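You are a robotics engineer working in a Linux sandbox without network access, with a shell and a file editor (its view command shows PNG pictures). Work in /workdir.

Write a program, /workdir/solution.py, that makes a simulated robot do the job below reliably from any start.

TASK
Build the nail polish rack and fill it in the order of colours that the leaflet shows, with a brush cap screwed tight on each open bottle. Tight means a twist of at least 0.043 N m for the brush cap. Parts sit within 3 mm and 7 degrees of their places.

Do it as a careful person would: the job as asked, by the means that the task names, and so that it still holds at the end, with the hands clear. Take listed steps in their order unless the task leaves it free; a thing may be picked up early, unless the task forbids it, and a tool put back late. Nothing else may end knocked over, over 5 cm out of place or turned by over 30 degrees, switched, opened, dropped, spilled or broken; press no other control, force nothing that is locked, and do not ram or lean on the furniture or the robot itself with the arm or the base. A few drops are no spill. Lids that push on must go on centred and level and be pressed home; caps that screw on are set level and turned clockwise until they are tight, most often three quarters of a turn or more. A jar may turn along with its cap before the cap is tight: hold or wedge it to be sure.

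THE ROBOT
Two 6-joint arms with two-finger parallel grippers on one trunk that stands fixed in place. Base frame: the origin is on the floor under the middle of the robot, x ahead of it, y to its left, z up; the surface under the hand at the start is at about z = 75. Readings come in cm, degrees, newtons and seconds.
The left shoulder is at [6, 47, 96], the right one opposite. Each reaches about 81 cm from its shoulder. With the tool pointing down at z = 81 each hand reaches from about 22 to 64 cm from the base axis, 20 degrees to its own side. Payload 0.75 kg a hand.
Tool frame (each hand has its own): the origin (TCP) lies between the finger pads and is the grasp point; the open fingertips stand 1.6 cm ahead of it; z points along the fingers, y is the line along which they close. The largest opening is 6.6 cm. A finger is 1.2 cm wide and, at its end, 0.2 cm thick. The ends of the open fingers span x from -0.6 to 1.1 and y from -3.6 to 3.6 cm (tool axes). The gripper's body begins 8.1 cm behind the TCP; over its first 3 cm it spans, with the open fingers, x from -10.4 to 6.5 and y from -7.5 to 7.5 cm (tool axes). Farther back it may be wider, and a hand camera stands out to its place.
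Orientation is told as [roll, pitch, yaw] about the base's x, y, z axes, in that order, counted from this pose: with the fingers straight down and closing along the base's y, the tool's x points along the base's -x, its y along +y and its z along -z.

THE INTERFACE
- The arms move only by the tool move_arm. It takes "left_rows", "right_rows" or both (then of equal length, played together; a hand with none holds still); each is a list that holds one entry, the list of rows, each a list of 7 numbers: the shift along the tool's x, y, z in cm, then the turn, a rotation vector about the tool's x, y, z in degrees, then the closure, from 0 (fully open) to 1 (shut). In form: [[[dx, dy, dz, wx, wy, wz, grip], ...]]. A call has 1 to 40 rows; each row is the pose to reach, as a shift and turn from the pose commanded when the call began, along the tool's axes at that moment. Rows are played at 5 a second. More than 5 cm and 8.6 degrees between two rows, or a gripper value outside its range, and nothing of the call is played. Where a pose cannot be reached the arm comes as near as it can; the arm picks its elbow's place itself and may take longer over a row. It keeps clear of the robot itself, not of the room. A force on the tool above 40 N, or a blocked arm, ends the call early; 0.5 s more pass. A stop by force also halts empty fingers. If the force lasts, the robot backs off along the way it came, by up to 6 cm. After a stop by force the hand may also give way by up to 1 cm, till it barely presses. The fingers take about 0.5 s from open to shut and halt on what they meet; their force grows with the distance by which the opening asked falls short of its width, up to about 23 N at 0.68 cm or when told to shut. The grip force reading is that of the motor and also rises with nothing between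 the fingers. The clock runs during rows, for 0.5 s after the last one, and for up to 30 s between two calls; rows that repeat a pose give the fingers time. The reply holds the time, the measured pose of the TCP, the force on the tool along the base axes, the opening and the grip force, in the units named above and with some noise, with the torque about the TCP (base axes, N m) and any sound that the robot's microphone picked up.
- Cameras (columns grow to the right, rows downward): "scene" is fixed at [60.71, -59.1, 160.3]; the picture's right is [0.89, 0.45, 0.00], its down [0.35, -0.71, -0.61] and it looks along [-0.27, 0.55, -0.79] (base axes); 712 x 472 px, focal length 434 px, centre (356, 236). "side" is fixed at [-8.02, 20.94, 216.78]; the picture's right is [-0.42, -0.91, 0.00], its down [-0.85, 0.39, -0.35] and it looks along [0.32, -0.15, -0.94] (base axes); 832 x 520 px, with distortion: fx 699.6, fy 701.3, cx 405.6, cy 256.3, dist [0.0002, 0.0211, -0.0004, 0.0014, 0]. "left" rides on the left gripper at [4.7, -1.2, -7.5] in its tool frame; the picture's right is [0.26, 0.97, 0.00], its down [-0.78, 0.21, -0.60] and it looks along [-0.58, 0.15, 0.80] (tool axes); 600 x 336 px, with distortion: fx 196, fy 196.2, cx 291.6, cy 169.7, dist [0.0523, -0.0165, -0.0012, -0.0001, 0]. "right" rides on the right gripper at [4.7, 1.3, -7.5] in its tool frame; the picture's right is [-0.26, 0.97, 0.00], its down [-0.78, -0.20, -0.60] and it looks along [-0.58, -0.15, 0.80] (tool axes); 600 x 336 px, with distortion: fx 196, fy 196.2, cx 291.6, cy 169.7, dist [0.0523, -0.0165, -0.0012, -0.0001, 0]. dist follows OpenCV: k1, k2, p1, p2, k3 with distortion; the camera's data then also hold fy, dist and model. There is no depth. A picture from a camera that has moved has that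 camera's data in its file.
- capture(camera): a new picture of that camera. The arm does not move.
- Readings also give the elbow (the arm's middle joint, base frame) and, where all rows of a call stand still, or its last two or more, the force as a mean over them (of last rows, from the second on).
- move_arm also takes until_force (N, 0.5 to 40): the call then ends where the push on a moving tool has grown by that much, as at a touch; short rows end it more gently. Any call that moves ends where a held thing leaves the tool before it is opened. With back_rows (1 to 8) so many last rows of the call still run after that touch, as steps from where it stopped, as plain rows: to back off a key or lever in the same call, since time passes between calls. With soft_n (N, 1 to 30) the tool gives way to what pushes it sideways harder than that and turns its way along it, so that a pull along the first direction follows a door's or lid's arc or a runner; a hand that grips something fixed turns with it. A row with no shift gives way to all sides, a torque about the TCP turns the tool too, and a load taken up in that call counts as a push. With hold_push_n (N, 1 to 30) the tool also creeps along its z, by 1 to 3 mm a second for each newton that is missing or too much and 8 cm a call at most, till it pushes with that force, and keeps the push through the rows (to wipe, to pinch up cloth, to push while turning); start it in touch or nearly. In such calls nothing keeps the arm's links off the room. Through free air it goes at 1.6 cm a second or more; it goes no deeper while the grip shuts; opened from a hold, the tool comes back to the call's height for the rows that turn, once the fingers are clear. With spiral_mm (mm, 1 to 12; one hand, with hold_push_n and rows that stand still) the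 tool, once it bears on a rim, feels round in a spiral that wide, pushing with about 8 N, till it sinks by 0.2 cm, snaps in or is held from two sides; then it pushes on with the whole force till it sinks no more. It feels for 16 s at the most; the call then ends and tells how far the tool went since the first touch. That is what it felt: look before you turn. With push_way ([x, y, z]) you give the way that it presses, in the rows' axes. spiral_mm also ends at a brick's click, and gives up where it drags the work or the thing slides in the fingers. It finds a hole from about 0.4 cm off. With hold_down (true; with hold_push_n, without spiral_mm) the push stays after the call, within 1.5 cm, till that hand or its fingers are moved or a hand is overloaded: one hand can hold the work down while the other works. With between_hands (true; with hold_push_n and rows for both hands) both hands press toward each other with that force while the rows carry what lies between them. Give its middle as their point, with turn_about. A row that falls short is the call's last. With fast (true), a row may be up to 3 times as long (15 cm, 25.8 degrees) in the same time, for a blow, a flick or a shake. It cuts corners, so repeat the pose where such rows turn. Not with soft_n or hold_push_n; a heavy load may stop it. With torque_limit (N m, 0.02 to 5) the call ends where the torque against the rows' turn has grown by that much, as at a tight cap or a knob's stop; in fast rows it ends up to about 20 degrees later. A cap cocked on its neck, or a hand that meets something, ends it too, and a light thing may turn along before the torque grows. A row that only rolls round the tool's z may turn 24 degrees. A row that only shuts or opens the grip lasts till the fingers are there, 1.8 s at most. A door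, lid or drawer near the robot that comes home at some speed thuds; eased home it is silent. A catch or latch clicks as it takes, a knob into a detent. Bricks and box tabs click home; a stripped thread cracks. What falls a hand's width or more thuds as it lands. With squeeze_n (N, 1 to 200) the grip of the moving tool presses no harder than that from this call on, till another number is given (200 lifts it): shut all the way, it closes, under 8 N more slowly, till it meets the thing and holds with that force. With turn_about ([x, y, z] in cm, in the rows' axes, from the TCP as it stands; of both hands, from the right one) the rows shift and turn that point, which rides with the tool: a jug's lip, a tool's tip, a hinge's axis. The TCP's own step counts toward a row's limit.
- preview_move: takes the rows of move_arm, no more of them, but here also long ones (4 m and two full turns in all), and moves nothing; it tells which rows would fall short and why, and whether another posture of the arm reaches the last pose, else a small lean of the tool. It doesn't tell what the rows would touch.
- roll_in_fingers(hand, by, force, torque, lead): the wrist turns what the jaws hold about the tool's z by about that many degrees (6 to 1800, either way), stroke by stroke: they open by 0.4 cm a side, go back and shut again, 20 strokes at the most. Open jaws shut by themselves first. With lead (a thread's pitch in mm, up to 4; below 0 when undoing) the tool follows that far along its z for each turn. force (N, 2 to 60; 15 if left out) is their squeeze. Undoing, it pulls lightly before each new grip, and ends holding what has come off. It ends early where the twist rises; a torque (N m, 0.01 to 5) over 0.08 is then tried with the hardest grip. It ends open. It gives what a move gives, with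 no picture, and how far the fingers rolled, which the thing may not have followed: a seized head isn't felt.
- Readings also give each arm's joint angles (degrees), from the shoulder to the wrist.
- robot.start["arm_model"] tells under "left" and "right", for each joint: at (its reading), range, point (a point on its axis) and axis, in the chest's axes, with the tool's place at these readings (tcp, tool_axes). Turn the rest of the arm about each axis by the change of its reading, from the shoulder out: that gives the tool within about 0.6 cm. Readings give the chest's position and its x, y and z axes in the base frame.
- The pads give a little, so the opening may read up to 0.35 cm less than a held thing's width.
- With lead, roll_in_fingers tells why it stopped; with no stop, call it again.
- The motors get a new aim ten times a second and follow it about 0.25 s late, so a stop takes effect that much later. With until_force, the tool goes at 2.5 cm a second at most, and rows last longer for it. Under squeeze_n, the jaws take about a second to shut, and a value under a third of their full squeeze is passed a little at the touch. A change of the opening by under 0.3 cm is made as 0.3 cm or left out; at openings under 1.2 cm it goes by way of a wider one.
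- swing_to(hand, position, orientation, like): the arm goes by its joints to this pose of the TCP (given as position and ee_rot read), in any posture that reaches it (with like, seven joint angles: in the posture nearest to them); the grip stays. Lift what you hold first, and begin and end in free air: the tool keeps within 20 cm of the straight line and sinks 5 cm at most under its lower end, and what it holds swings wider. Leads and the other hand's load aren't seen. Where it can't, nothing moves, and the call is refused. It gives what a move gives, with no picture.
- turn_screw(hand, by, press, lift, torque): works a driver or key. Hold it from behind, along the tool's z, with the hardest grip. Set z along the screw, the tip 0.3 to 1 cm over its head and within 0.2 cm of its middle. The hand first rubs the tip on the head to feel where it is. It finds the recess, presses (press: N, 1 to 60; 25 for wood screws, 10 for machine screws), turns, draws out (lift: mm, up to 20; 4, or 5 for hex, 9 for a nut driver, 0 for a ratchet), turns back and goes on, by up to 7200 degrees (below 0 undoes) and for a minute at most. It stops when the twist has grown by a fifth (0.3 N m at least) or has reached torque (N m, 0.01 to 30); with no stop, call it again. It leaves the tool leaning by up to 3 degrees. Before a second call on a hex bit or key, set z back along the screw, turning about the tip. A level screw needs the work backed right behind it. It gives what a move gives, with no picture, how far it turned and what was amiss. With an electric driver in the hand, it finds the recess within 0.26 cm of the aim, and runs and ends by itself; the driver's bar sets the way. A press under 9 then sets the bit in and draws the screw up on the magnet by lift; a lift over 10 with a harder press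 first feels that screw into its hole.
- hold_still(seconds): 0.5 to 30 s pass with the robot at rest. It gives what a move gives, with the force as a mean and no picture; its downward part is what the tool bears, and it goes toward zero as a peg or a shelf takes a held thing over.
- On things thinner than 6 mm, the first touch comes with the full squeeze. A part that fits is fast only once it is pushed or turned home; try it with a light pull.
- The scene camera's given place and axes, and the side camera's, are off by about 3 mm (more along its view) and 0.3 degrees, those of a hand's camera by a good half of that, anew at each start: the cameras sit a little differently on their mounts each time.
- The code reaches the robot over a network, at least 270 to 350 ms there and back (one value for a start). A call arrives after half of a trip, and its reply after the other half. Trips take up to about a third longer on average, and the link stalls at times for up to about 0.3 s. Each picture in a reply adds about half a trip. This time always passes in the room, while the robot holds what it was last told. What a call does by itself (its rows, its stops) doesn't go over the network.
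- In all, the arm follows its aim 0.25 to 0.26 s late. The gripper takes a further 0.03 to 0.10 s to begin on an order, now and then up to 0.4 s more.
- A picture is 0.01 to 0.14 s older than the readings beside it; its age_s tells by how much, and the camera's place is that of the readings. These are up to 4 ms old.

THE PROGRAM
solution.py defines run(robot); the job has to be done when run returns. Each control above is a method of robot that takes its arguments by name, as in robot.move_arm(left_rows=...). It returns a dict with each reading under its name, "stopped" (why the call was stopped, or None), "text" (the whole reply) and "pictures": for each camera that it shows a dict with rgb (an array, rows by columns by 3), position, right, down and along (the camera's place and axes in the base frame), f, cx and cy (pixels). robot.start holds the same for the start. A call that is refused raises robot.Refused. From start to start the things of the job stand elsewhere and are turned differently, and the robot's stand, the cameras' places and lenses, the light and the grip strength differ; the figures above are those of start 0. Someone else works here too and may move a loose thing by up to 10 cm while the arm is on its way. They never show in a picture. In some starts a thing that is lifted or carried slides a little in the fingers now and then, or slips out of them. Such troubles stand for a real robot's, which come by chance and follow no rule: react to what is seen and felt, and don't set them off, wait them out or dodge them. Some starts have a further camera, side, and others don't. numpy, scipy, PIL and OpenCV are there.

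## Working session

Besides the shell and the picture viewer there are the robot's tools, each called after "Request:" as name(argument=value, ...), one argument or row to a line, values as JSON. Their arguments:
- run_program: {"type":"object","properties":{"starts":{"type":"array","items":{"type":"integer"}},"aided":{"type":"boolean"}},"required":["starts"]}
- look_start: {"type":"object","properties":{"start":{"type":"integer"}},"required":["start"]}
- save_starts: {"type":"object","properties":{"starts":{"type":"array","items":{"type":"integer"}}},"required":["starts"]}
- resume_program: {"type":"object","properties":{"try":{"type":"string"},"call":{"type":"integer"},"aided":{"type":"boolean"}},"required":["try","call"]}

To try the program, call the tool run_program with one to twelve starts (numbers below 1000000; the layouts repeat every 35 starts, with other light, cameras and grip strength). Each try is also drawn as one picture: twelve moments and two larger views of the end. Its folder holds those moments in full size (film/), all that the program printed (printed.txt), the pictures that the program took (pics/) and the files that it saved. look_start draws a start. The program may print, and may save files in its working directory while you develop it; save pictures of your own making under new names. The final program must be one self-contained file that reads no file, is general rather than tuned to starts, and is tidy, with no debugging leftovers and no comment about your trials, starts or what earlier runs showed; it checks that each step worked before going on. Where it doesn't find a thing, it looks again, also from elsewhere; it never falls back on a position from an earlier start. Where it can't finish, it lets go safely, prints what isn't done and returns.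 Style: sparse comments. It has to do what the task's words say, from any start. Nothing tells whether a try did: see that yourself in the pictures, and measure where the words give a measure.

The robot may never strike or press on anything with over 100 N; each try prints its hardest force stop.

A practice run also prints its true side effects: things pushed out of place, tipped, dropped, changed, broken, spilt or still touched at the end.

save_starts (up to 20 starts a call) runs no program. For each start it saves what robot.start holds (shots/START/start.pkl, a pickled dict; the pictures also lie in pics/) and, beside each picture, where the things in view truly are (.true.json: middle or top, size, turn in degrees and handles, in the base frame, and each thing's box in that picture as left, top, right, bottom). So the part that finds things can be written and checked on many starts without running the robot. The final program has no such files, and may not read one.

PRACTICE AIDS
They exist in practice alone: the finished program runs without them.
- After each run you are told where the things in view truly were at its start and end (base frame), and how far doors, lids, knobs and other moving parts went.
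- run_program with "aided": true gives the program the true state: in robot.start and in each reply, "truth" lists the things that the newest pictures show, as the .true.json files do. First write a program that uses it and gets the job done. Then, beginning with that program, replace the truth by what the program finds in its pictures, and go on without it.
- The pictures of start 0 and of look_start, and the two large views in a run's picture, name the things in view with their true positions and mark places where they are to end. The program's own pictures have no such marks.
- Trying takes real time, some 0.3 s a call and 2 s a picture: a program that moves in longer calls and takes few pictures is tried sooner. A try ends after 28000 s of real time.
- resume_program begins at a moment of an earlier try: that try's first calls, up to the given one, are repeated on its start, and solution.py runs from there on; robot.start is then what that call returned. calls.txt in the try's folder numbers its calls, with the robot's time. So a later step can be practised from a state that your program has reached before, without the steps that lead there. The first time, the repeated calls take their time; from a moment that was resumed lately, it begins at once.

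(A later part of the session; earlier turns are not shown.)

Request:
run_program(
  starts=[97,98,99,100,101,102,103,104,105,106,107,108],
)

```text
start 97: the program ran to its end; ended at 11973 s after 5043 calls; force stops 2, the hardest at 40 N; side effects: none; picture: runs/057_start97/film.png
truly, at the start (base frame, cm): polish rack base middle [47.3, 12.2, 75.7], turned -75.0 degrees; stepped side middle [38.3, 30.0, 80.1], turned -86.0 degrees; stepped side middle [53.4, 31.1, 80.1], turned -86.0 degrees; pocket tier middle [35.3, 44.9, 76.4], turned -86.0 degrees; pocket tier middle [44.3, 45.5, 76.4], turned -86.0 degrees; pocket tier middle [55.9, 43.1, 76.4], turned 86.0 degrees; polish bottle middle [46.4, -11.7, 79.1], turned -62.0 degrees; polish bottle middle [38.9, -5.8, 79.1], turned 109.0 degrees; polish bottle middle [33.5, -19.5, 79.1], turned -90.0 degrees; polish bottle middle [36.4, -33.2, 79.1], turned -129.0 degrees; polish bottle middle [43.6, -29.5, 78.0], turned -80.0 degrees; polish bottle middle [45.8, -20.6, 79.1], turned -144.0 degrees; polish bottle middle [51.4, -19.2, 78.0], turned -45.0 degrees; polish bottle middle [31.4, -6.2, 78.0], turned -3.0 degrees; polish bottle middle [26.4, -32.2, 76.3], turned -158.0 degrees; brush cap middle [59.5, -6.0, 76.5], turned 35.0 degrees
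truly, at the end (base frame, cm): polish rack base middle [36.1, 7.0, 75.7], turned -14.0 degrees; stepped side middle [44.4, 6.1, 79.9], turned -14.0 degrees; stepped side middle [28.4, 10.1, 79.9], turned -14.0 degrees; pocket tier middle [36.4, 8.0, 81.1], turned -14.0 degrees; pocket tier middle [45.1, 45.4, 76.4], turned -89.0 degrees; pocket tier middle [35.3, 3.5, 78.5], turned 166.0 degrees; polish bottle middle [30.7, 4.7, 81.6], turned -17.0 degrees; polish bottle middle [35.3, 3.6, 81.6], turned -15.0 degrees; polish bottle middle [39.9, 2.3, 81.6], turned 164.0 degrees; polish bottle middle [31.6, 9.2, 84.2], turned 165.0 degrees; polish bottle middle [36.3, 8.0, 83.1], turned -104.0 degrees; polish bottle middle [41.0, 6.9, 84.2], turned -14.0 degrees; polish bottle middle [31.1, 14.0, 78.9], turned 166.0 degrees; polish bottle middle [34.2, 15.1, 77.8], turned 72.0 degrees; polish bottle middle [38.6, 12.1, 77.8], turned -143.0 degrees; brush cap middle [59.5, -5.9, 76.5], turned 41.0 degrees
Trouble: the tier has slipped out of the fingers.
Trouble: the brown bottle has slipped out of the fingers.
Trouble: the brown bottle does not come to rest.
Trouble: the brown bottle is not between the fingers.
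Trouble: the pink bottle is not where it was.
Trouble: the pink bottle cannot be taken.
Trouble: the pink bottle has slipped out of the fingers.
Trouble: the purple bottle is not where it was.
Trouble: no way was found to put the purple bottle in its place.
Trouble: no way was found to put the brown bottle in its place.
Trouble: the pink bottle is not where it was.
Trouble: no way was found to put the purple bottle in its place.
Trouble: the cap is not where it was.
The cap on the teal bottle holds 0.10 N m after 740 degrees.
Trouble: no way was found to put the brown bottle in its place.
Trouble: the pink bottle is not where it was.
Trouble: no way was found to put the purple bottle in its place.
Trouble: the pink bottle has slid in the fingers.
Trouble: no way was found to put the brown bottle in its place.
Trouble: the pink bottle is not where it was.
Trouble: the pink bottle cannot be taken.
Trouble: the purple bottle cannot be taken.
Trouble: the brown bottle cannot be taken.
Trouble: the pink bottle cannot be taken.
Trouble: the purple bottle cannot be taken.
Trouble: the brown bottle cannot be taken.
Trouble: the pink bottle cannot be taken.
Trouble: the purple bottle cannot be taken.
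Not done: the purple bottle is not in its place; the pink bottle is not in its place; the brown bottle is not in its place; the purple bottle has no tight cap; the pink bottle has no tight cap; the brown bottle has no tight cap.

start 98: the program ran to its end; ended at 4467 s after 2185 calls; force stops 0; side effects: none; picture: runs/057_start98/film.png
truly, at the start (base frame, cm): polish rack base middle [43.8, -5.3, 75.7], turned -92.0 degrees; stepped side middle [31.2, 11.8, 80.1], turned -90.0 degrees; stepped side middle [46.4, 11.9, 80.1], turned -90.0 degrees; pocket tier middle [29.8, 31.8, 76.4], turned -96.0 degrees; pocket tier middle [38.2, 26.8, 76.4], turned -90.0 degrees; pocket tier middle [56.5, 28.5, 76.3], turned 150.0 degrees; polish bottle middle [44.6, -44.0, 79.1], turned 107.0 degrees; polish bottle middle [33.3, -20.4, 76.3], turned -180.0 degrees; polish bottle middle [49.3, -45.5, 79.1], turned 27.0 degrees; polish bottle middle [48.3, -38.3, 79.1], turned 151.0 degrees; polish bottle middle [28.3, -34.6, 78.0], turned -19.0 degrees; polish bottle middle [29.7, -42.1, 79.1], turned 47.0 degrees; polish bottle middle [24.7, -50.6, 78.0], turned 8.0 degrees; polish bottle middle [31.0, -55.2, 77.7], turned 146.0 degrees; polish bottle middle [44.9, -27.0, 78.0], turned 118.0 degrees; brush cap middle [53.2, -30.3, 76.5], turned -135.0 degrees
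truly, at the end (base frame, cm): polish rack base middle [30.2, -4.6, 75.7], turned -104.0 degrees; stepped side middle [29.4, -12.8, 79.9], turned -104.0 degrees; stepped side middle [33.3, 3.1, 79.9], turned -104.0 degrees; pocket tier middle [31.4, -4.8, 81.1], turned 76.0 degrees; pocket tier middle [26.7, -3.7, 78.5], turned -104.0 degrees; pocket tier middle [35.9, -6.0, 83.7], turned 76.0 degrees; polish bottle middle [27.8, 0.9, 81.6], turned 76.0 degrees; polish bottle middle [26.8, -3.7, 81.6], turned 75.0 degrees; polish bottle middle [25.5, -8.3, 81.6], turned -14.0 degrees; polish bottle middle [32.6, -0.2, 84.2], turned 76.0 degrees; polish bottle middle [31.4, -4.8, 83.1], turned 72.0 degrees; polish bottle middle [30.2, -9.4, 84.2], turned 165.0 degrees; polish bottle middle [37.1, -1.3, 85.7], turned 163.0 degrees; polish bottle middle [35.9, -6.0, 85.7], turned -18.0 degrees; polish bottle middle [34.7, -10.6, 85.7], turned -18.0 degrees; brush cap middle [34.7, -10.6, 87.5], turned -45.0 degrees
Trouble: no way was found to put the orange bottle in its place.
Trouble: no way was found to put the orange bottle in its place.
The cap on the teal bottle holds 0.15 N m after 748 degrees.
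The cap on the purple bottle holds 0.15 N m after 747 degrees.
The cap on the pink bottle holds 0.13 N m after 746 degrees.
Trouble: the cap is not where it was.
The cap on the brown bottle holds 0.14 N m after 743 degrees.
The rack is built and filled, and all caps are tight.

start 99: the program ran to its end; ended at 2514 s after 1181 calls; force stops 0; side effects: none; picture: runs/057_start99/film.png
truly, at the start (base frame, cm): polish rack base middle [44.0, 4.4, 75.7], turned -88.0 degrees; stepped side middle [32.4, 19.8, 80.1], turned -87.0 degrees; stepped side middle [47.5, 20.6, 80.1], turned -87.0 degrees; pocket tier middle [31.2, 37.1, 76.4], turned 95.0 degrees; pocket tier middle [38.6, 35.2, 76.4], turned -87.0 degrees; pocket tier middle [52.7, 39.0, 76.4], turned -16.0 degrees; polish bottle middle [59.0, -44.7, 76.3], turned 63.0 degrees; polish bottle middle [36.6, -37.2, 79.1], turned -96.0 degrees; polish bottle middle [39.9, -16.3, 79.1], turned 72.0 degrees; polish bottle middle [35.1, -19.1, 79.1], turned -176.0 degrees; polish bottle middle [21.1, -31.8, 76.3], turned -108.0 degrees; polish bottle middle [30.4, -26.4, 79.1], turned 135.0 degrees; polish bottle middle [30.8, -41.5, 78.0], turned -54.0 degrees; polish bottle middle [30.3, -16.7, 78.0], turned -46.0 degrees; polish bottle middle [48.4, -41.1, 78.0], turned -78.0 degrees; brush cap middle [57.0, -16.3, 75.9], turned 18.0 degrees
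truly, at the end (base frame, cm): polish rack base middle [30.6, 2.3, 75.7], turned -100.0 degrees; stepped side middle [30.3, -6.0, 79.9], turned -100.0 degrees; stepped side middle [33.2, 10.2, 79.9], turned -100.0 degrees; pocket tier middle [31.7, 2.1, 81.1], turned -100.0 degrees; pocket tier middle [27.1, 2.8, 78.5], turned -100.0 degrees; pocket tier middle [36.4, 1.2, 83.7], turned 80.0 degrees; polish bottle middle [27.9, 7.6, 81.6], turned 79.0 degrees; polish bottle middle [27.1, 2.9, 81.6], turned -100.0 degrees; polish bottle middle [26.3, -1.9, 81.6], turned -101.0 degrees; polish bottle middle [32.6, 6.8, 84.2], turned 169.0 degrees; polish bottle middle [31.7, 2.0, 83.1], turned 79.0 degrees; polish bottle middle [30.9, -2.6, 84.2], turned 170.0 degrees; polish bottle middle [37.2, 6.0, 85.7], turned 77.0 degrees; polish bottle middle [36.4, 1.2, 85.7], turned 76.0 degrees; polish bottle middle [35.6, -3.5, 85.7], turned -12.0 degrees; brush cap middle [35.6, -3.5, 87.5], turned 157.0 degrees
Trouble: the purple bottle is not where it was.
Trouble: the teal bottle is not where it was.
Trouble: the teal bottle shows no bare neck.
The cap on the teal bottle holds 0.14 N m after 750 degrees.
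The cap on the purple bottle holds 0.11 N m after 743 degrees.
The cap on the pink bottle holds 0.12 N m after 750 degrees.
Trouble: the cap is not where it was.
The cap on the brown bottle holds 0.10 N m after 750 degrees.
The rack is built and filled, and all caps are tight.

start 100: the program ran to its end; ended at 1979 s after 907 calls; force stops 0; side effects: none; picture: runs/057_start100/film.png
truly, at the start (base frame, cm): polish rack base middle [43.1, -2.8, 75.7], turned 2.0 degrees; stepped side middle [38.8, 15.9, 80.1], turned -91.0 degrees; stepped side middle [54.0, 15.8, 80.1], turned -91.0 degrees; pocket tier middle [36.5, 28.6, 76.4], turned -93.0 degrees; pocket tier middle [46.0, 30.8, 76.4], turned -91.0 degrees; pocket tier middle [57.9, 29.4, 76.4], turned 110.0 degrees; polish bottle middle [45.3, -27.9, 79.1], turned -169.0 degrees; polish bottle middle [31.8, -20.7, 79.1], turned -125.0 degrees; polish bottle middle [52.6, -40.6, 79.1], turned -178.0 degrees; polish bottle middle [30.9, -53.8, 76.3], turned -87.0 degrees; polish bottle middle [46.3, -48.4, 78.0], turned 94.0 degrees; polish bottle middle [39.9, -27.7, 79.1], turned 139.0 degrees; polish bottle middle [36.9, -49.9, 77.7], turned -46.0 degrees; polish bottle middle [51.1, -34.3, 78.0], turned 90.0 degrees; polish bottle middle [33.8, -32.6, 78.0], turned 35.0 degrees; brush cap middle [60.3, -19.4, 75.9], turned 32.0 degrees
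truly, at the end (base frame, cm): polish rack base middle [35.1, 0.1, 75.7], turned 2.0 degrees; stepped side middle [43.2, 1.6, 79.9], turned 2.0 degrees; stepped side middle [26.8, 1.0, 79.9], turned 2.0 degrees; pocket tier middle [35.0, 1.3, 81.1], turned 2.0 degrees; pocket tier middle [34.8, 6.0, 83.7], turned 2.0 degrees; pocket tier middle [35.2, -3.4, 78.5], turned -178.0 degrees; polish bottle middle [30.3, -3.6, 81.6], turned 2.0 degrees; polish bottle middle [35.1, -3.5, 81.6], turned 2.0 degrees; polish bottle middle [40.0, -3.2, 81.6], turned -88.0 degrees; polish bottle middle [30.1, 1.1, 84.2], turned -88.0 degrees; polish bottle middle [34.9, 1.3, 83.1], turned 89.0 degrees; polish bottle middle [39.7, 1.4, 84.2], turned -178.0 degrees; polish bottle middle [30.1, 5.8, 85.7], turned -178.0 degrees; polish bottle middle [34.8, 6.0, 85.7], turned 92.0 degrees; polish bottle middle [39.6, 6.2, 85.7], turned -1.0 degrees; brush cap middle [39.6, 6.2, 87.5], turned 179.0 degrees
The cap on the teal bottle holds 0.14 N m after 747 degrees.
The cap on the purple bottle holds 0.12 N m after 743 degrees.
The cap on the pink bottle holds 0.16 N m after 746 degrees.
The cap on the brown bottle holds 0.09 N m after 747 degrees.
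The rack is built and filled, and all caps are tight.

start 101: the program ran to its end; ended at 2320 s after 1122 calls; force stops 0; side effects: none; picture: runs/057_start101/film.png
truly, at the start (base frame, cm): polish rack base middle [45.1, -2.4, 75.7], turned -84.0 degrees; stepped side middle [33.3, 14.6, 80.1], turned -90.0 degrees; stepped side middle [48.5, 14.7, 80.1], turned -90.0 degrees; pocket tier middle [31.3, 29.6, 76.4], turned -90.0 degrees; pocket tier middle [40.3, 29.6, 76.4], turned -90.0 degrees; pocket tier middle [57.4, 32.7, 76.3], turned -145.0 degrees; polish bottle middle [59.4, -36.9, 76.3], turned -76.0 degrees; polish bottle middle [43.9, -41.5, 79.1], turned 18.0 degrees; polish bottle middle [34.8, -28.0, 79.1], turned -119.0 degrees; polish bottle middle [36.6, -47.5, 79.1], turned -47.0 degrees; polish bottle middle [43.0, -22.0, 78.0], turned -115.0 degrees; polish bottle middle [26.9, -28.7, 79.1], turned 21.0 degrees; polish bottle middle [21.5, -33.2, 76.3], turned -36.0 degrees; polish bottle middle [27.0, -17.0, 76.3], turned -164.0 degrees; polish bottle middle [49.3, -35.0, 78.0], turned 75.0 degrees; brush cap middle [51.3, -18.0, 75.9], turned 72.0 degrees
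truly, at the end (base frame, cm): polish rack base middle [31.0, -1.3, 75.7], turned -96.0 degrees; stepped side middle [31.3, -9.5, 79.9], turned -96.0 degrees; stepped side middle [33.0, 6.8, 79.9], turned -96.0 degrees; pocket tier middle [32.2, -1.4, 81.1], turned -96.0 degrees; pocket tier middle [27.5, -0.9, 78.5], turned -96.0 degrees; pocket tier middle [36.9, -1.8, 83.7], turned 84.0 degrees; polish bottle middle [28.1, 3.8, 81.6], turned -96.0 degrees; polish bottle middle [27.6, -0.8, 81.6], turned -96.0 degrees; polish bottle middle [27.0, -5.7, 81.6], turned 81.0 degrees; polish bottle middle [32.6, 3.3, 84.2], turned 174.0 degrees; polish bottle middle [32.2, -1.4, 83.1], turned -10.0 degrees; polish bottle middle [31.6, -6.1, 84.2], turned 84.0 degrees; polish bottle middle [37.4, 2.9, 85.7], turned -10.0 degrees; polish bottle middle [36.9, -1.8, 85.7], turned 174.0 degrees; polish bottle middle [36.3, -6.6, 85.7], turned -100.0 degrees; brush cap middle [36.9, -1.8, 87.5], turned 2.0 degrees
Trouble: the teal bottle has slipped out of the fingers.
The cap on the teal bottle holds 0.09 N m after 747 degrees.
The cap on the purple bottle holds 0.06 N m after 863 degrees.
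The cap on the pink bottle holds 0.10 N m after 794 degrees.
The cap on the brown bottle holds 0.09 N m after 756 degrees.
The rack is built and filled, and all caps are tight.

start 102: the program ran to its end; ended at 2106 s after 1011 calls; force stops 0; side effects: none; picture: runs/057_start102/film.png
truly, at the start (base frame, cm): polish rack base middle [39.4, 1.1, 75.7], turned -117.0 degrees; stepped side middle [30.7, 20.7, 80.1], turned -89.0 degrees; stepped side middle [45.9, 21.1, 80.1], turned -89.0 degrees; pocket tier middle [30.1, 31.9, 76.4], turned 73.0 degrees; pocket tier middle [41.2, 45.4, 76.4], turned -75.0 degrees; pocket tier middle [49.6, 34.9, 76.4], turned -85.0 degrees; polish bottle middle [41.0, -17.0, 79.1], turned 178.0 degrees; polish bottle middle [39.9, -40.1, 79.1], turned 72.0 degrees; polish bottle middle [29.5, -11.3, 76.3], turned 16.0 degrees; polish bottle middle [53.2, -42.2, 79.1], turned -134.0 degrees; polish bottle middle [36.8, -24.4, 78.0], turned 66.0 degrees; polish bottle middle [47.7, -36.0, 79.1], turned -99.0 degrees; polish bottle middle [30.9, -32.4, 78.0], turned 61.0 degrees; polish bottle middle [58.1, -37.0, 76.3], turned 90.0 degrees; polish bottle middle [28.5, -46.5, 76.3], turned -87.0 degrees; brush cap middle [57.5, -21.1, 75.9], turned -171.0 degrees
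truly, at the end (base frame, cm): polish rack base middle [31.5, 4.4, 75.7], turned -109.0 degrees; stepped side middle [35.3, 11.7, 79.9], turned -109.0 degrees; stepped side middle [30.0, -3.8, 79.9], turned -109.0 degrees; pocket tier middle [37.1, 2.4, 83.7], turned -109.0 degrees; pocket tier middle [32.6, 4.0, 81.1], turned 71.0 degrees; pocket tier middle [28.2, 5.5, 78.5], turned 71.0 degrees; polish bottle middle [29.7, 10.0, 81.6], turned 71.0 degrees; polish bottle middle [28.3, 5.5, 81.6], turned 161.0 degrees; polish bottle middle [26.7, 0.9, 81.6], turned -20.0 degrees; polish bottle middle [34.2, 8.5, 84.2], turned -19.0 degrees; polish bottle middle [32.6, 4.0, 83.1], turned -23.0 degrees; polish bottle middle [31.1, -0.6, 84.2], turned 160.0 degrees; polish bottle middle [38.7, 7.0, 85.7], turned 157.0 degrees; polish bottle middle [37.1, 2.4, 85.7], turned 67.0 degrees; polish bottle middle [35.5, -2.1, 85.7], turned 157.0 degrees; brush cap middle [35.5, -2.1, 87.5], turned 59.0 degrees
The cap on the teal bottle holds 0.10 N m after 753 degrees.
The cap on the purple bottle holds 0.11 N m after 741 degrees.
The cap on the pink bottle holds 0.11 N m after 759 degrees.
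Trouble: the cap is not where it was.
The cap on the brown bottle holds 0.12 N m after 783 degrees.
The rack is built and filled, and all caps are tight.

start 103: the program ran to its end; ended at 2342 s after 1096 calls; force stops 0; side effects: none; picture: runs/057_start103/film.png
truly, at the start (base frame, cm): polish rack base middle [38.2, 11.6, 75.7], turned -93.0 degrees; stepped side middle [31.9, 29.5, 80.1], turned -90.0 degrees; stepped side middle [47.1, 29.5, 80.1], turned -90.0 degrees; pocket tier middle [30.0, 44.5, 76.4], turned -90.0 degrees; pocket tier middle [39.0, 44.5, 76.4], turned -90.0 degrees; pocket tier middle [57.4, 38.0, 76.3], turned 0.0 degrees; polish bottle middle [43.9, -32.7, 79.1], turned 56.0 degrees; polish bottle middle [27.0, -11.9, 79.1], turned -86.0 degrees; polish bottle middle [41.1, -8.8, 79.1], turned -97.0 degrees; polish bottle middle [36.4, -1.4, 76.8], turned -30.0 degrees; polish bottle middle [31.9, -12.6, 78.0], turned -46.0 degrees; polish bottle middle [32.8, -40.8, 76.6], turned 2.0 degrees; polish bottle middle [35.3, -27.3, 78.0], turned 125.0 degrees; polish bottle middle [24.8, -2.9, 76.3], turned -160.0 degrees; polish bottle middle [40.9, -23.6, 78.0], turned -173.0 degrees; brush cap middle [49.6, 1.0, 75.9], turned -144.0 degrees
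truly, at the end (base frame, cm): polish rack base middle [32.2, 9.3, 75.7], turned -112.0 degrees; stepped side middle [36.4, 16.4, 79.9], turned -112.0 degrees; stepped side middle [30.3, 1.2, 79.9], turned -112.0 degrees; pocket tier middle [33.3, 8.9, 81.1], turned -112.0 degrees; pocket tier middle [29.0, 10.6, 78.5], turned 68.0 degrees; pocket tier middle [37.7, 7.0, 83.7], turned 68.0 degrees; polish bottle middle [30.8, 15.1, 81.6], turned -112.0 degrees; polish bottle middle [29.0, 10.6, 81.6], turned -22.0 degrees; polish bottle middle [27.1, 6.2, 81.6], turned 158.0 degrees; polish bottle middle [35.1, 13.3, 84.2], turned -22.0 degrees; polish bottle middle [33.3, 8.9, 83.1], turned 65.0 degrees; polish bottle middle [31.6, 4.4, 84.2], turned -112.0 degrees; polish bottle middle [39.5, 11.5, 85.7], turned -115.0 degrees; polish bottle middle [37.7, 7.0, 85.7], turned 155.0 degrees; polish bottle middle [35.9, 2.6, 85.7], turned 154.0 degrees; brush cap middle [33.3, 8.9, 84.9], turned 34.0 degrees
Trouble: the teal bottle is not where it was.
The cap on the teal bottle holds 0.11 N m after 747 degrees.
The cap on the purple bottle holds 0.13 N m after 766 degrees.
The cap on the pink bottle holds 0.11 N m after 750 degrees.
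The cap on the brown bottle holds 0.15 N m after 750 degrees.
The rack is built and filled, and all caps are tight.

start 104: the program ran to its end; ended at 710 s after 307 calls; force stops 0; side effects: none; picture: runs/057_start104/film.png
truly, at the start (base frame, cm): polish rack base middle [42.7, 4.7, 75.7], turned 177.0 degrees; stepped side middle [36.9, 24.5, 80.1], turned -90.0 degrees; stepped side middle [52.1, 24.5, 80.1], turned -90.0 degrees; pocket tier middle [35.0, 39.5, 76.4], turned -90.0 degrees; pocket tier middle [45.8, 37.4, 76.4], turned -99.0 degrees; pocket tier middle [60.8, 43.9, 76.3], turned -9.0 degrees; polish bottle middle [43.2, -31.7, 79.1], turned 137.0 degrees; polish bottle middle [43.5, -7.3, 76.3], turned 128.0 degrees; polish bottle middle [57.9, -37.8, 79.1], turned 159.0 degrees; polish bottle middle [43.2, -18.1, 79.1], turned 171.0 degrees; polish bottle middle [36.4, -19.2, 78.0], turned 82.0 degrees; polish bottle middle [24.2, -17.5, 76.3], turned -11.0 degrees; polish bottle middle [25.7, -23.5, 76.3], turned 72.0 degrees; polish bottle middle [28.2, -9.8, 77.6], turned 150.0 degrees; polish bottle middle [58.7, -29.4, 78.0], turned -104.0 degrees; brush cap middle [50.6, -11.2, 76.5], turned 98.0 degrees
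truly, at the end (base frame, cm): polish rack base middle [35.3, 1.9, 75.7], turned 177.0 degrees; stepped side middle [43.4, 0.3, 79.9], turned 177.0 degrees; stepped side middle [27.1, 1.1, 79.9], turned 177.0 degrees; pocket tier middle [35.5, 5.4, 78.5], turned -3.0 degrees; pocket tier middle [35.3, 0.7, 81.1], turned -3.0 degrees; pocket tier middle [35.0, -4.0, 83.7], turned -3.0 degrees; polish bottle middle [43.2, -31.7, 79.1], turned 137.0 degrees; polish bottle middle [33.8, -33.3, 76.9], turned 128.0 degrees; polish bottle middle [57.9, -37.8, 79.1], turned 159.0 degrees; polish bottle middle [43.2, -18.1, 79.1], turned 171.0 degrees; polish bottle middle [36.4, -19.2, 78.0], turned 82.0 degrees; polish bottle middle [24.2, -17.5, 76.3], turned -11.0 degrees; polish bottle middle [48.3, -1.3, 76.3], turned -74.0 degrees; polish bottle middle [28.2, -9.8, 77.6], turned 150.0 degrees; polish bottle middle [58.7, -29.4, 78.0], turned -104.0 degrees; brush cap middle [50.6, -11.2, 76.5], turned 98.0 degrees
Trouble: the tier is not where it was.
Trouble: there is no free way.
Trouble: the purple bottle has slid in the fingers.
Trouble: there is no room to set the purple bottle down.
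Trouble: there is no room to set the purple bottle down.
Trouble: there is no room to set the purple bottle down.
Trouble: there is no room to set the purple bottle down.
Trouble: there is no room to set the purple bottle down.
Trouble: there is no room to set the purple bottle down.
Trouble: there is no room to set the purple bottle down.
Trouble: there is no room to set the purple bottle down.
Trouble: there is no room to set the purple bottle down.
Trouble: there is no room to set the purple bottle down.
Trouble: there is no room to set the purple bottle down.
Trouble: there is no room to set the purple bottle down.
Trouble: there is no room to set the purple bottle down.
Trouble: there is no room to set the purple bottle down.
Trouble: there is no room to set the purple bottle down.
Trouble: there is no room to set the purple bottle down.
Trouble: there is no room to set the purple bottle down.
Trouble: there is no room to set the purple bottle down.
Trouble: there is no room to set the purple bottle down.
Trouble: there is no room to set the purple bottle down.
Trouble: there is no room to set the purple bottle down.
Trouble: there is no room to set the purple bottle down.
Trouble: there is no room to set the purple bottle down.
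Not done: the red bottle is not in its place; the orange bottle is not in its place; the yellow bottle is not in its place; the green bottle is not in its place; the teal bottle is not in its place; the blue bottle is not in its place; the purple bottle is not in its place; the pink bottle is not in its place; the brown bottle is not in its place; the teal bottle has no tight cap; the purple bottle has no tight cap; the pink bottle has no tight cap; the brown bottle has no tight cap.

start 105: the program ran to its end; ended at 2209 s after 1061 calls; force stops 0; side effects: none; picture: runs/057_start105/film.png
truly, at the start (base frame, cm): polish rack base middle [45.8, 4.4, 75.7], turned -94.0 degrees; stepped side middle [36.7, 26.3, 80.1], turned -89.0 degrees; stepped side middle [51.9, 26.5, 80.1], turned -89.0 degrees; pocket tier middle [32.2, 46.2, 76.4], turned -100.0 degrees; pocket tier middle [43.6, 41.4, 76.4], turned -89.0 degrees; pocket tier middle [61.9, 42.1, 76.3], turned 9.0 degrees; polish bottle middle [64.7, -28.7, 76.3], turned -128.0 degrees; polish bottle middle [32.4, -16.6, 79.1], turned -138.0 degrees; polish bottle middle [29.7, -27.0, 79.1], turned -17.0 degrees; polish bottle middle [48.7, -10.7, 79.1], turned 122.0 degrees; polish bottle middle [39.3, -14.2, 78.0], turned 162.0 degrees; polish bottle middle [34.9, -34.3, 79.1], turned 93.0 degrees; polish bottle middle [42.3, -38.0, 78.0], turned 32.0 degrees; polish bottle middle [51.6, -26.6, 78.0], turned -70.0 degrees; polish bottle middle [44.8, -23.2, 78.0], turned -4.0 degrees; brush cap middle [57.3, -4.9, 75.9], turned 126.0 degrees
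truly, at the end (base frame, cm): polish rack base middle [35.3, 4.2, 75.7], turned -5.0 degrees; stepped side middle [43.6, 4.7, 79.9], turned -5.0 degrees; stepped side middle [27.2, 6.0, 79.9], turned -5.0 degrees; pocket tier middle [35.0, 0.6, 78.5], turned 175.0 degrees; pocket tier middle [35.4, 5.4, 81.1], turned 175.0 degrees; pocket tier middle [35.8, 10.1, 83.7], turned 175.0 degrees; polish bottle middle [30.1, 1.0, 81.6], turned -5.0 degrees; polish bottle middle [35.0, 0.7, 81.6], turned 84.0 degrees; polish bottle middle [39.7, 0.2, 81.6], turned -5.0 degrees; polish bottle middle [30.7, 5.9, 84.2], turned 175.0 degrees; polish bottle middle [35.4, 5.4, 83.1], turned 82.0 degrees; polish bottle middle [40.3, 4.9, 84.2], turned 85.0 degrees; polish bottle middle [31.0, 10.5, 85.7], turned -8.0 degrees; polish bottle middle [35.8, 10.1, 85.7], turned -98.0 degrees; polish bottle middle [40.6, 9.6, 85.7], turned 82.0 degrees; brush cap middle [31.0, 10.5, 87.5], turned -170.0 degrees
Trouble: the base is not between the fingers.
Trouble: the red bottle is not where it was.
The cap on the teal bottle holds 0.11 N m after 743 degrees.
The cap on the purple bottle holds 0.09 N m after 744 degrees.
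The cap on the pink bottle holds 0.08 N m after 891 degrees.
The cap on the brown bottle holds 0.11 N m after 750 degrees.
The rack is built and filled, and all caps are tight.

start 106: the program ran to its end; ended at 2337 s after 1102 calls; force stops 0; side effects: none; picture: runs/057_start106/film.png
truly, at the start (base frame, cm): polish rack base middle [36.6, 0.1, 75.7], turned 94.0 degrees; stepped side middle [31.3, 21.0, 80.1], turned -94.0 degrees; stepped side middle [46.4, 19.8, 80.1], turned -94.0 degrees; pocket tier middle [30.6, 36.1, 76.4], turned -94.0 degrees; pocket tier middle [39.5, 35.4, 76.4], turned -94.0 degrees; pocket tier middle [53.6, 29.7, 76.4], turned -176.0 degrees; polish bottle middle [31.9, -34.2, 79.1], turned 1.0 degrees; polish bottle middle [45.1, -17.2, 79.1], turned -24.0 degrees; polish bottle middle [54.0, -30.1, 79.1], turned -131.0 degrees; polish bottle middle [25.3, -49.3, 76.3], turned -35.0 degrees; polish bottle middle [38.8, -12.9, 76.3], turned 160.0 degrees; polish bottle middle [31.8, -16.9, 79.1], turned 84.0 degrees; polish bottle middle [44.3, -26.5, 78.0], turned 163.0 degrees; polish bottle middle [43.8, -31.5, 78.0], turned 71.0 degrees; polish bottle middle [31.8, -24.7, 78.0], turned -117.0 degrees; brush cap middle [54.6, -18.5, 76.5], turned 104.0 degrees
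truly, at the end (base frame, cm): polish rack base middle [31.3, 0.8, 75.7], turned 73.0 degrees; stepped side middle [27.7, -6.6, 79.9], turned 73.0 degrees; stepped side middle [32.5, 9.0, 79.9], turned 73.0 degrees; pocket tier middle [25.6, 2.6, 83.7], turned 73.0 degrees; pocket tier middle [30.1, 1.2, 81.1], turned 73.0 degrees; pocket tier middle [34.7, -0.1, 78.5], turned 73.0 degrees; polish bottle middle [33.3, -4.7, 81.6], turned -16.0 degrees; polish bottle middle [34.6, -0.2, 81.6], turned 74.0 degrees; polish bottle middle [36.1, 4.5, 81.6], turned -107.0 degrees; polish bottle middle [28.8, -3.4, 84.2], turned -107.0 degrees; polish bottle middle [30.2, 1.3, 83.1], turned -108.0 degrees; polish bottle middle [31.5, 5.8, 84.2], turned -17.0 degrees; polish bottle middle [24.2, -2.0, 85.7], turned 69.0 degrees; polish bottle middle [25.6, 2.6, 85.7], turned -111.0 degrees; polish bottle middle [27.0, 7.1, 85.7], turned -111.0 degrees; brush cap middle [25.6, 2.6, 87.5], turned -31.0 degrees
Trouble: the brown bottle does not sit right.
The cap on the teal bottle holds 0.10 N m after 764 degrees.
The cap on the purple bottle holds 0.11 N m after 743 degrees.
Trouble: the pink bottle has not kept its cap.
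The cap on the pink bottle holds 0.12 N m after 758 degrees.
The cap on the brown bottle holds 0.09 N m after 961 degrees.
The rack is built and filled, and all caps are tight.

start 107: the program ran to its end; ended at 2192 s after 1052 calls; force stops 0; side effects: none; picture: runs/057_start107/film.png
truly, at the start (base frame, cm): polish rack base middle [45.3, -2.7, 75.7], turned -91.0 degrees; stepped side middle [33.1, 16.3, 80.1], turned -89.0 degrees; stepped side middle [48.3, 16.5, 80.1], turned -89.0 degrees; pocket tier middle [30.9, 31.3, 76.4], turned -89.0 degrees; pocket tier middle [39.9, 31.4, 76.4], turned -89.0 degrees; pocket tier middle [48.9, 31.6, 76.4], turned -89.0 degrees; polish bottle middle [58.2, -44.1, 76.3], turned 102.0 degrees; polish bottle middle [39.7, -29.0, 79.1], turned -119.0 degrees; polish bottle middle [30.4, -37.3, 79.1], turned 76.0 degrees; polish bottle middle [39.6, -46.8, 79.1], turned 139.0 degrees; polish bottle middle [24.8, -39.1, 78.0], turned 173.0 degrees; polish bottle middle [34.1, -32.6, 79.1], turned 24.0 degrees; polish bottle middle [25.2, -44.4, 78.0], turned -79.0 degrees; polish bottle middle [33.3, -47.5, 78.0], turned 32.0 degrees; polish bottle middle [43.8, -40.5, 78.0], turned 165.0 degrees; brush cap middle [55.0, -14.8, 75.9], turned -153.0 degrees
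truly, at the end (base frame, cm): polish rack base middle [30.8, -0.9, 75.7], turned -99.0 degrees; stepped side middle [30.6, -9.2, 79.9], turned -99.0 degrees; stepped side middle [33.2, 7.0, 79.9], turned -99.0 degrees; pocket tier middle [27.2, -0.3, 78.5], turned -99.0 degrees; pocket tier middle [36.5, -1.8, 83.7], turned -99.0 degrees; pocket tier middle [31.9, -1.1, 81.1], turned -99.0 degrees; polish bottle middle [28.0, 4.4, 81.6], turned -99.0 degrees; polish bottle middle [27.3, -0.4, 81.6], turned -100.0 degrees; polish bottle middle [26.5, -5.0, 81.6], turned -10.0 degrees; polish bottle middle [32.6, 3.6, 84.2], turned -9.0 degrees; polish bottle middle [31.9, -1.1, 83.1], turned -12.0 degrees; polish bottle middle [31.0, -5.9, 84.2], turned 171.0 degrees; polish bottle middle [37.2, 2.9, 85.7], turned -100.0 degrees; polish bottle middle [36.5, -1.8, 85.7], turned -103.0 degrees; polish bottle middle [35.7, -6.6, 85.7], turned -102.0 degrees; brush cap middle [31.9, -1.1, 84.9], turned 73.0 degrees
Trouble: the blue bottle is not where it was.
Trouble: the teal bottle shows no bare neck.
The cap on the teal bottle holds 0.10 N m after 786 degrees.
The cap on the purple bottle holds 0.10 N m after 812 degrees.
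The cap on the pink bottle holds 0.07 N m after 771 degrees.
The cap on the brown bottle holds 0.13 N m after 746 degrees.
The rack is built and filled, and all caps are tight.

start 108: the program ran to its end; ended at 2091 s after 1002 calls; force stops 0; side effects: none; picture: runs/057_start108/film.png
truly, at the start (base frame, cm): polish rack base middle [45.5, -0.8, 75.7], turned -98.0 degrees; stepped side middle [36.3, 21.5, 80.1], turned -91.0 degrees; stepped side middle [51.5, 21.3, 80.1], turned -91.0 degrees; pocket tier middle [36.6, 37.0, 76.4], turned -94.0 degrees; pocket tier middle [43.6, 36.4, 76.4], turned -91.0 degrees; pocket tier middle [58.4, 36.9, 76.4], turned -21.0 degrees; polish bottle middle [35.0, -10.9, 76.3], turned 125.0 degrees; polish bottle middle [42.8, -21.3, 79.1], turned -7.0 degrees; polish bottle middle [33.1, -42.5, 79.1], turned -96.0 degrees; polish bottle middle [47.2, -34.6, 79.1], turned 31.0 degrees; polish bottle middle [71.7, -31.5, 77.4], turned 36.0 degrees; polish bottle middle [50.0, -25.1, 79.1], turned -157.0 degrees; polish bottle middle [53.7, -37.9, 78.0], turned 150.0 degrees; polish bottle middle [43.7, -43.2, 78.0], turned 62.0 degrees; polish bottle middle [63.0, -30.5, 76.3], turned -157.0 degrees; brush cap middle [60.8, -21.3, 75.9], turned -42.0 degrees
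truly, at the end (base frame, cm): polish rack base middle [35.7, 1.0, 75.7], turned -8.0 degrees; stepped side middle [43.9, 0.9, 79.9], turned -8.0 degrees; stepped side middle [27.7, 3.4, 79.9], turned -8.0 degrees; pocket tier middle [35.8, 2.1, 81.1], turned -9.0 degrees; pocket tier middle [35.2, -2.5, 78.5], turned -9.0 degrees; pocket tier middle [36.5, 6.8, 83.7], turned 171.0 degrees; polish bottle middle [30.5, -1.7, 81.6], turned -99.0 degrees; polish bottle middle [35.2, -2.4, 81.6], turned 81.0 degrees; polish bottle middle [39.9, -3.3, 81.6], turned -9.0 degrees; polish bottle middle [31.0, 2.8, 84.2], turned -9.0 degrees; polish bottle middle [35.8, 2.1, 83.1], turned 78.0 degrees; polish bottle middle [40.5, 1.4, 84.2], turned 171.0 degrees; polish bottle middle [31.7, 7.6, 85.7], turned 78.0 degrees; polish bottle middle [36.5, 6.8, 85.7], turned 78.0 degrees; polish bottle middle [41.2, 6.1, 85.7], turned 168.0 degrees; brush cap middle [41.2, 6.1, 87.5], turned 49.0 degrees
Trouble: the brown bottle has slipped out of the fingers.
The cap on the teal bottle holds 0.12 N m after 754 degrees.
The cap on the purple bottle holds 0.18 N m after 740 degrees.
The cap on the pink bottle holds 0.10 N m after 740 degrees.
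The cap on the brown bottle holds 0.15 N m after 739 degrees.
The rack is built and filled, and all caps are tight.
```

```bash
cd /workdir; cat v/ends.py; ./py v/ends.py 057 2; ls runs/057_start97/film runs/057_start104/film; tail -30 runs/057_start104/calls.txt | cut -c1-220
```

```text
# ./py v/ends.py RUNPREFIX : the last close picture of the rack of each run
from lib import *
ims=[]
for d in sorted(glob.glob('/workdir/runs/%s_*'%sys.argv[1]),key=lambda d:int(d.split('start')[1])):
    fs=sorted(glob.glob(d+'/pics/*.png'),key=lambda f:int(os.path.basename(f).split('_')[0]))
    for f in fs[-int(sys.argv[2]):][:1]:
        im=np.uint8(255*(cv2.imread(f)/255.)**.7)[:250,100:520]; cv2.putText(im,d.split('start')[1],(3,16),0,.6,(0,0,255),2); ims.append(im)
sheet(ims,4)
runs/057_start104/film:
00_0s.png
01_22s.png
02_61s.png
03_100s.png
04_127s.png
05_176s.png
06_231s.png
07_294s.png
08_367s.png
09_456s.png
10_602s.png
11_710s.png

runs/057_start97/film:
00_0s.png
01_206s.png
02_512s.png
03_1270s.png
04_1930s.png
05_3246s.png
06_4009s.png
07_5464s.png
08_6732s.png
09_9168s.png
10_10724s.png
11_11973s.png
278 620.9 s move_arm
279 624.8 s move_arm
280 625.1 s capture
281 627.6 s move_arm
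282 628.0 s capture
283 629.6 s move_arm
284 631.5 s move_arm
285 633.0 s move_arm
286 634.5 s move_arm
287 635.9 s move_arm
288 637.8 s move_arm
289 640.5 s move_arm
290 643.4 s move_arm
291 648.0 s move_arm
292 655.6 s move_arm
293 655.9 s capture
294 658.2 s move_arm
295 658.5 s capture
296 661.1 s move_arm
297 663.2 s move_arm
298 664.9 s move_arm
299 666.6 s move_arm
300 668.1 s move_arm
301 668.4 s capture
302 670.5 s move_arm
303 673.4 s move_arm
304 676.9 s move_arm
305 706.6 s move_arm
306 708.3 s move_arm
307 710.2 s move_arm
```

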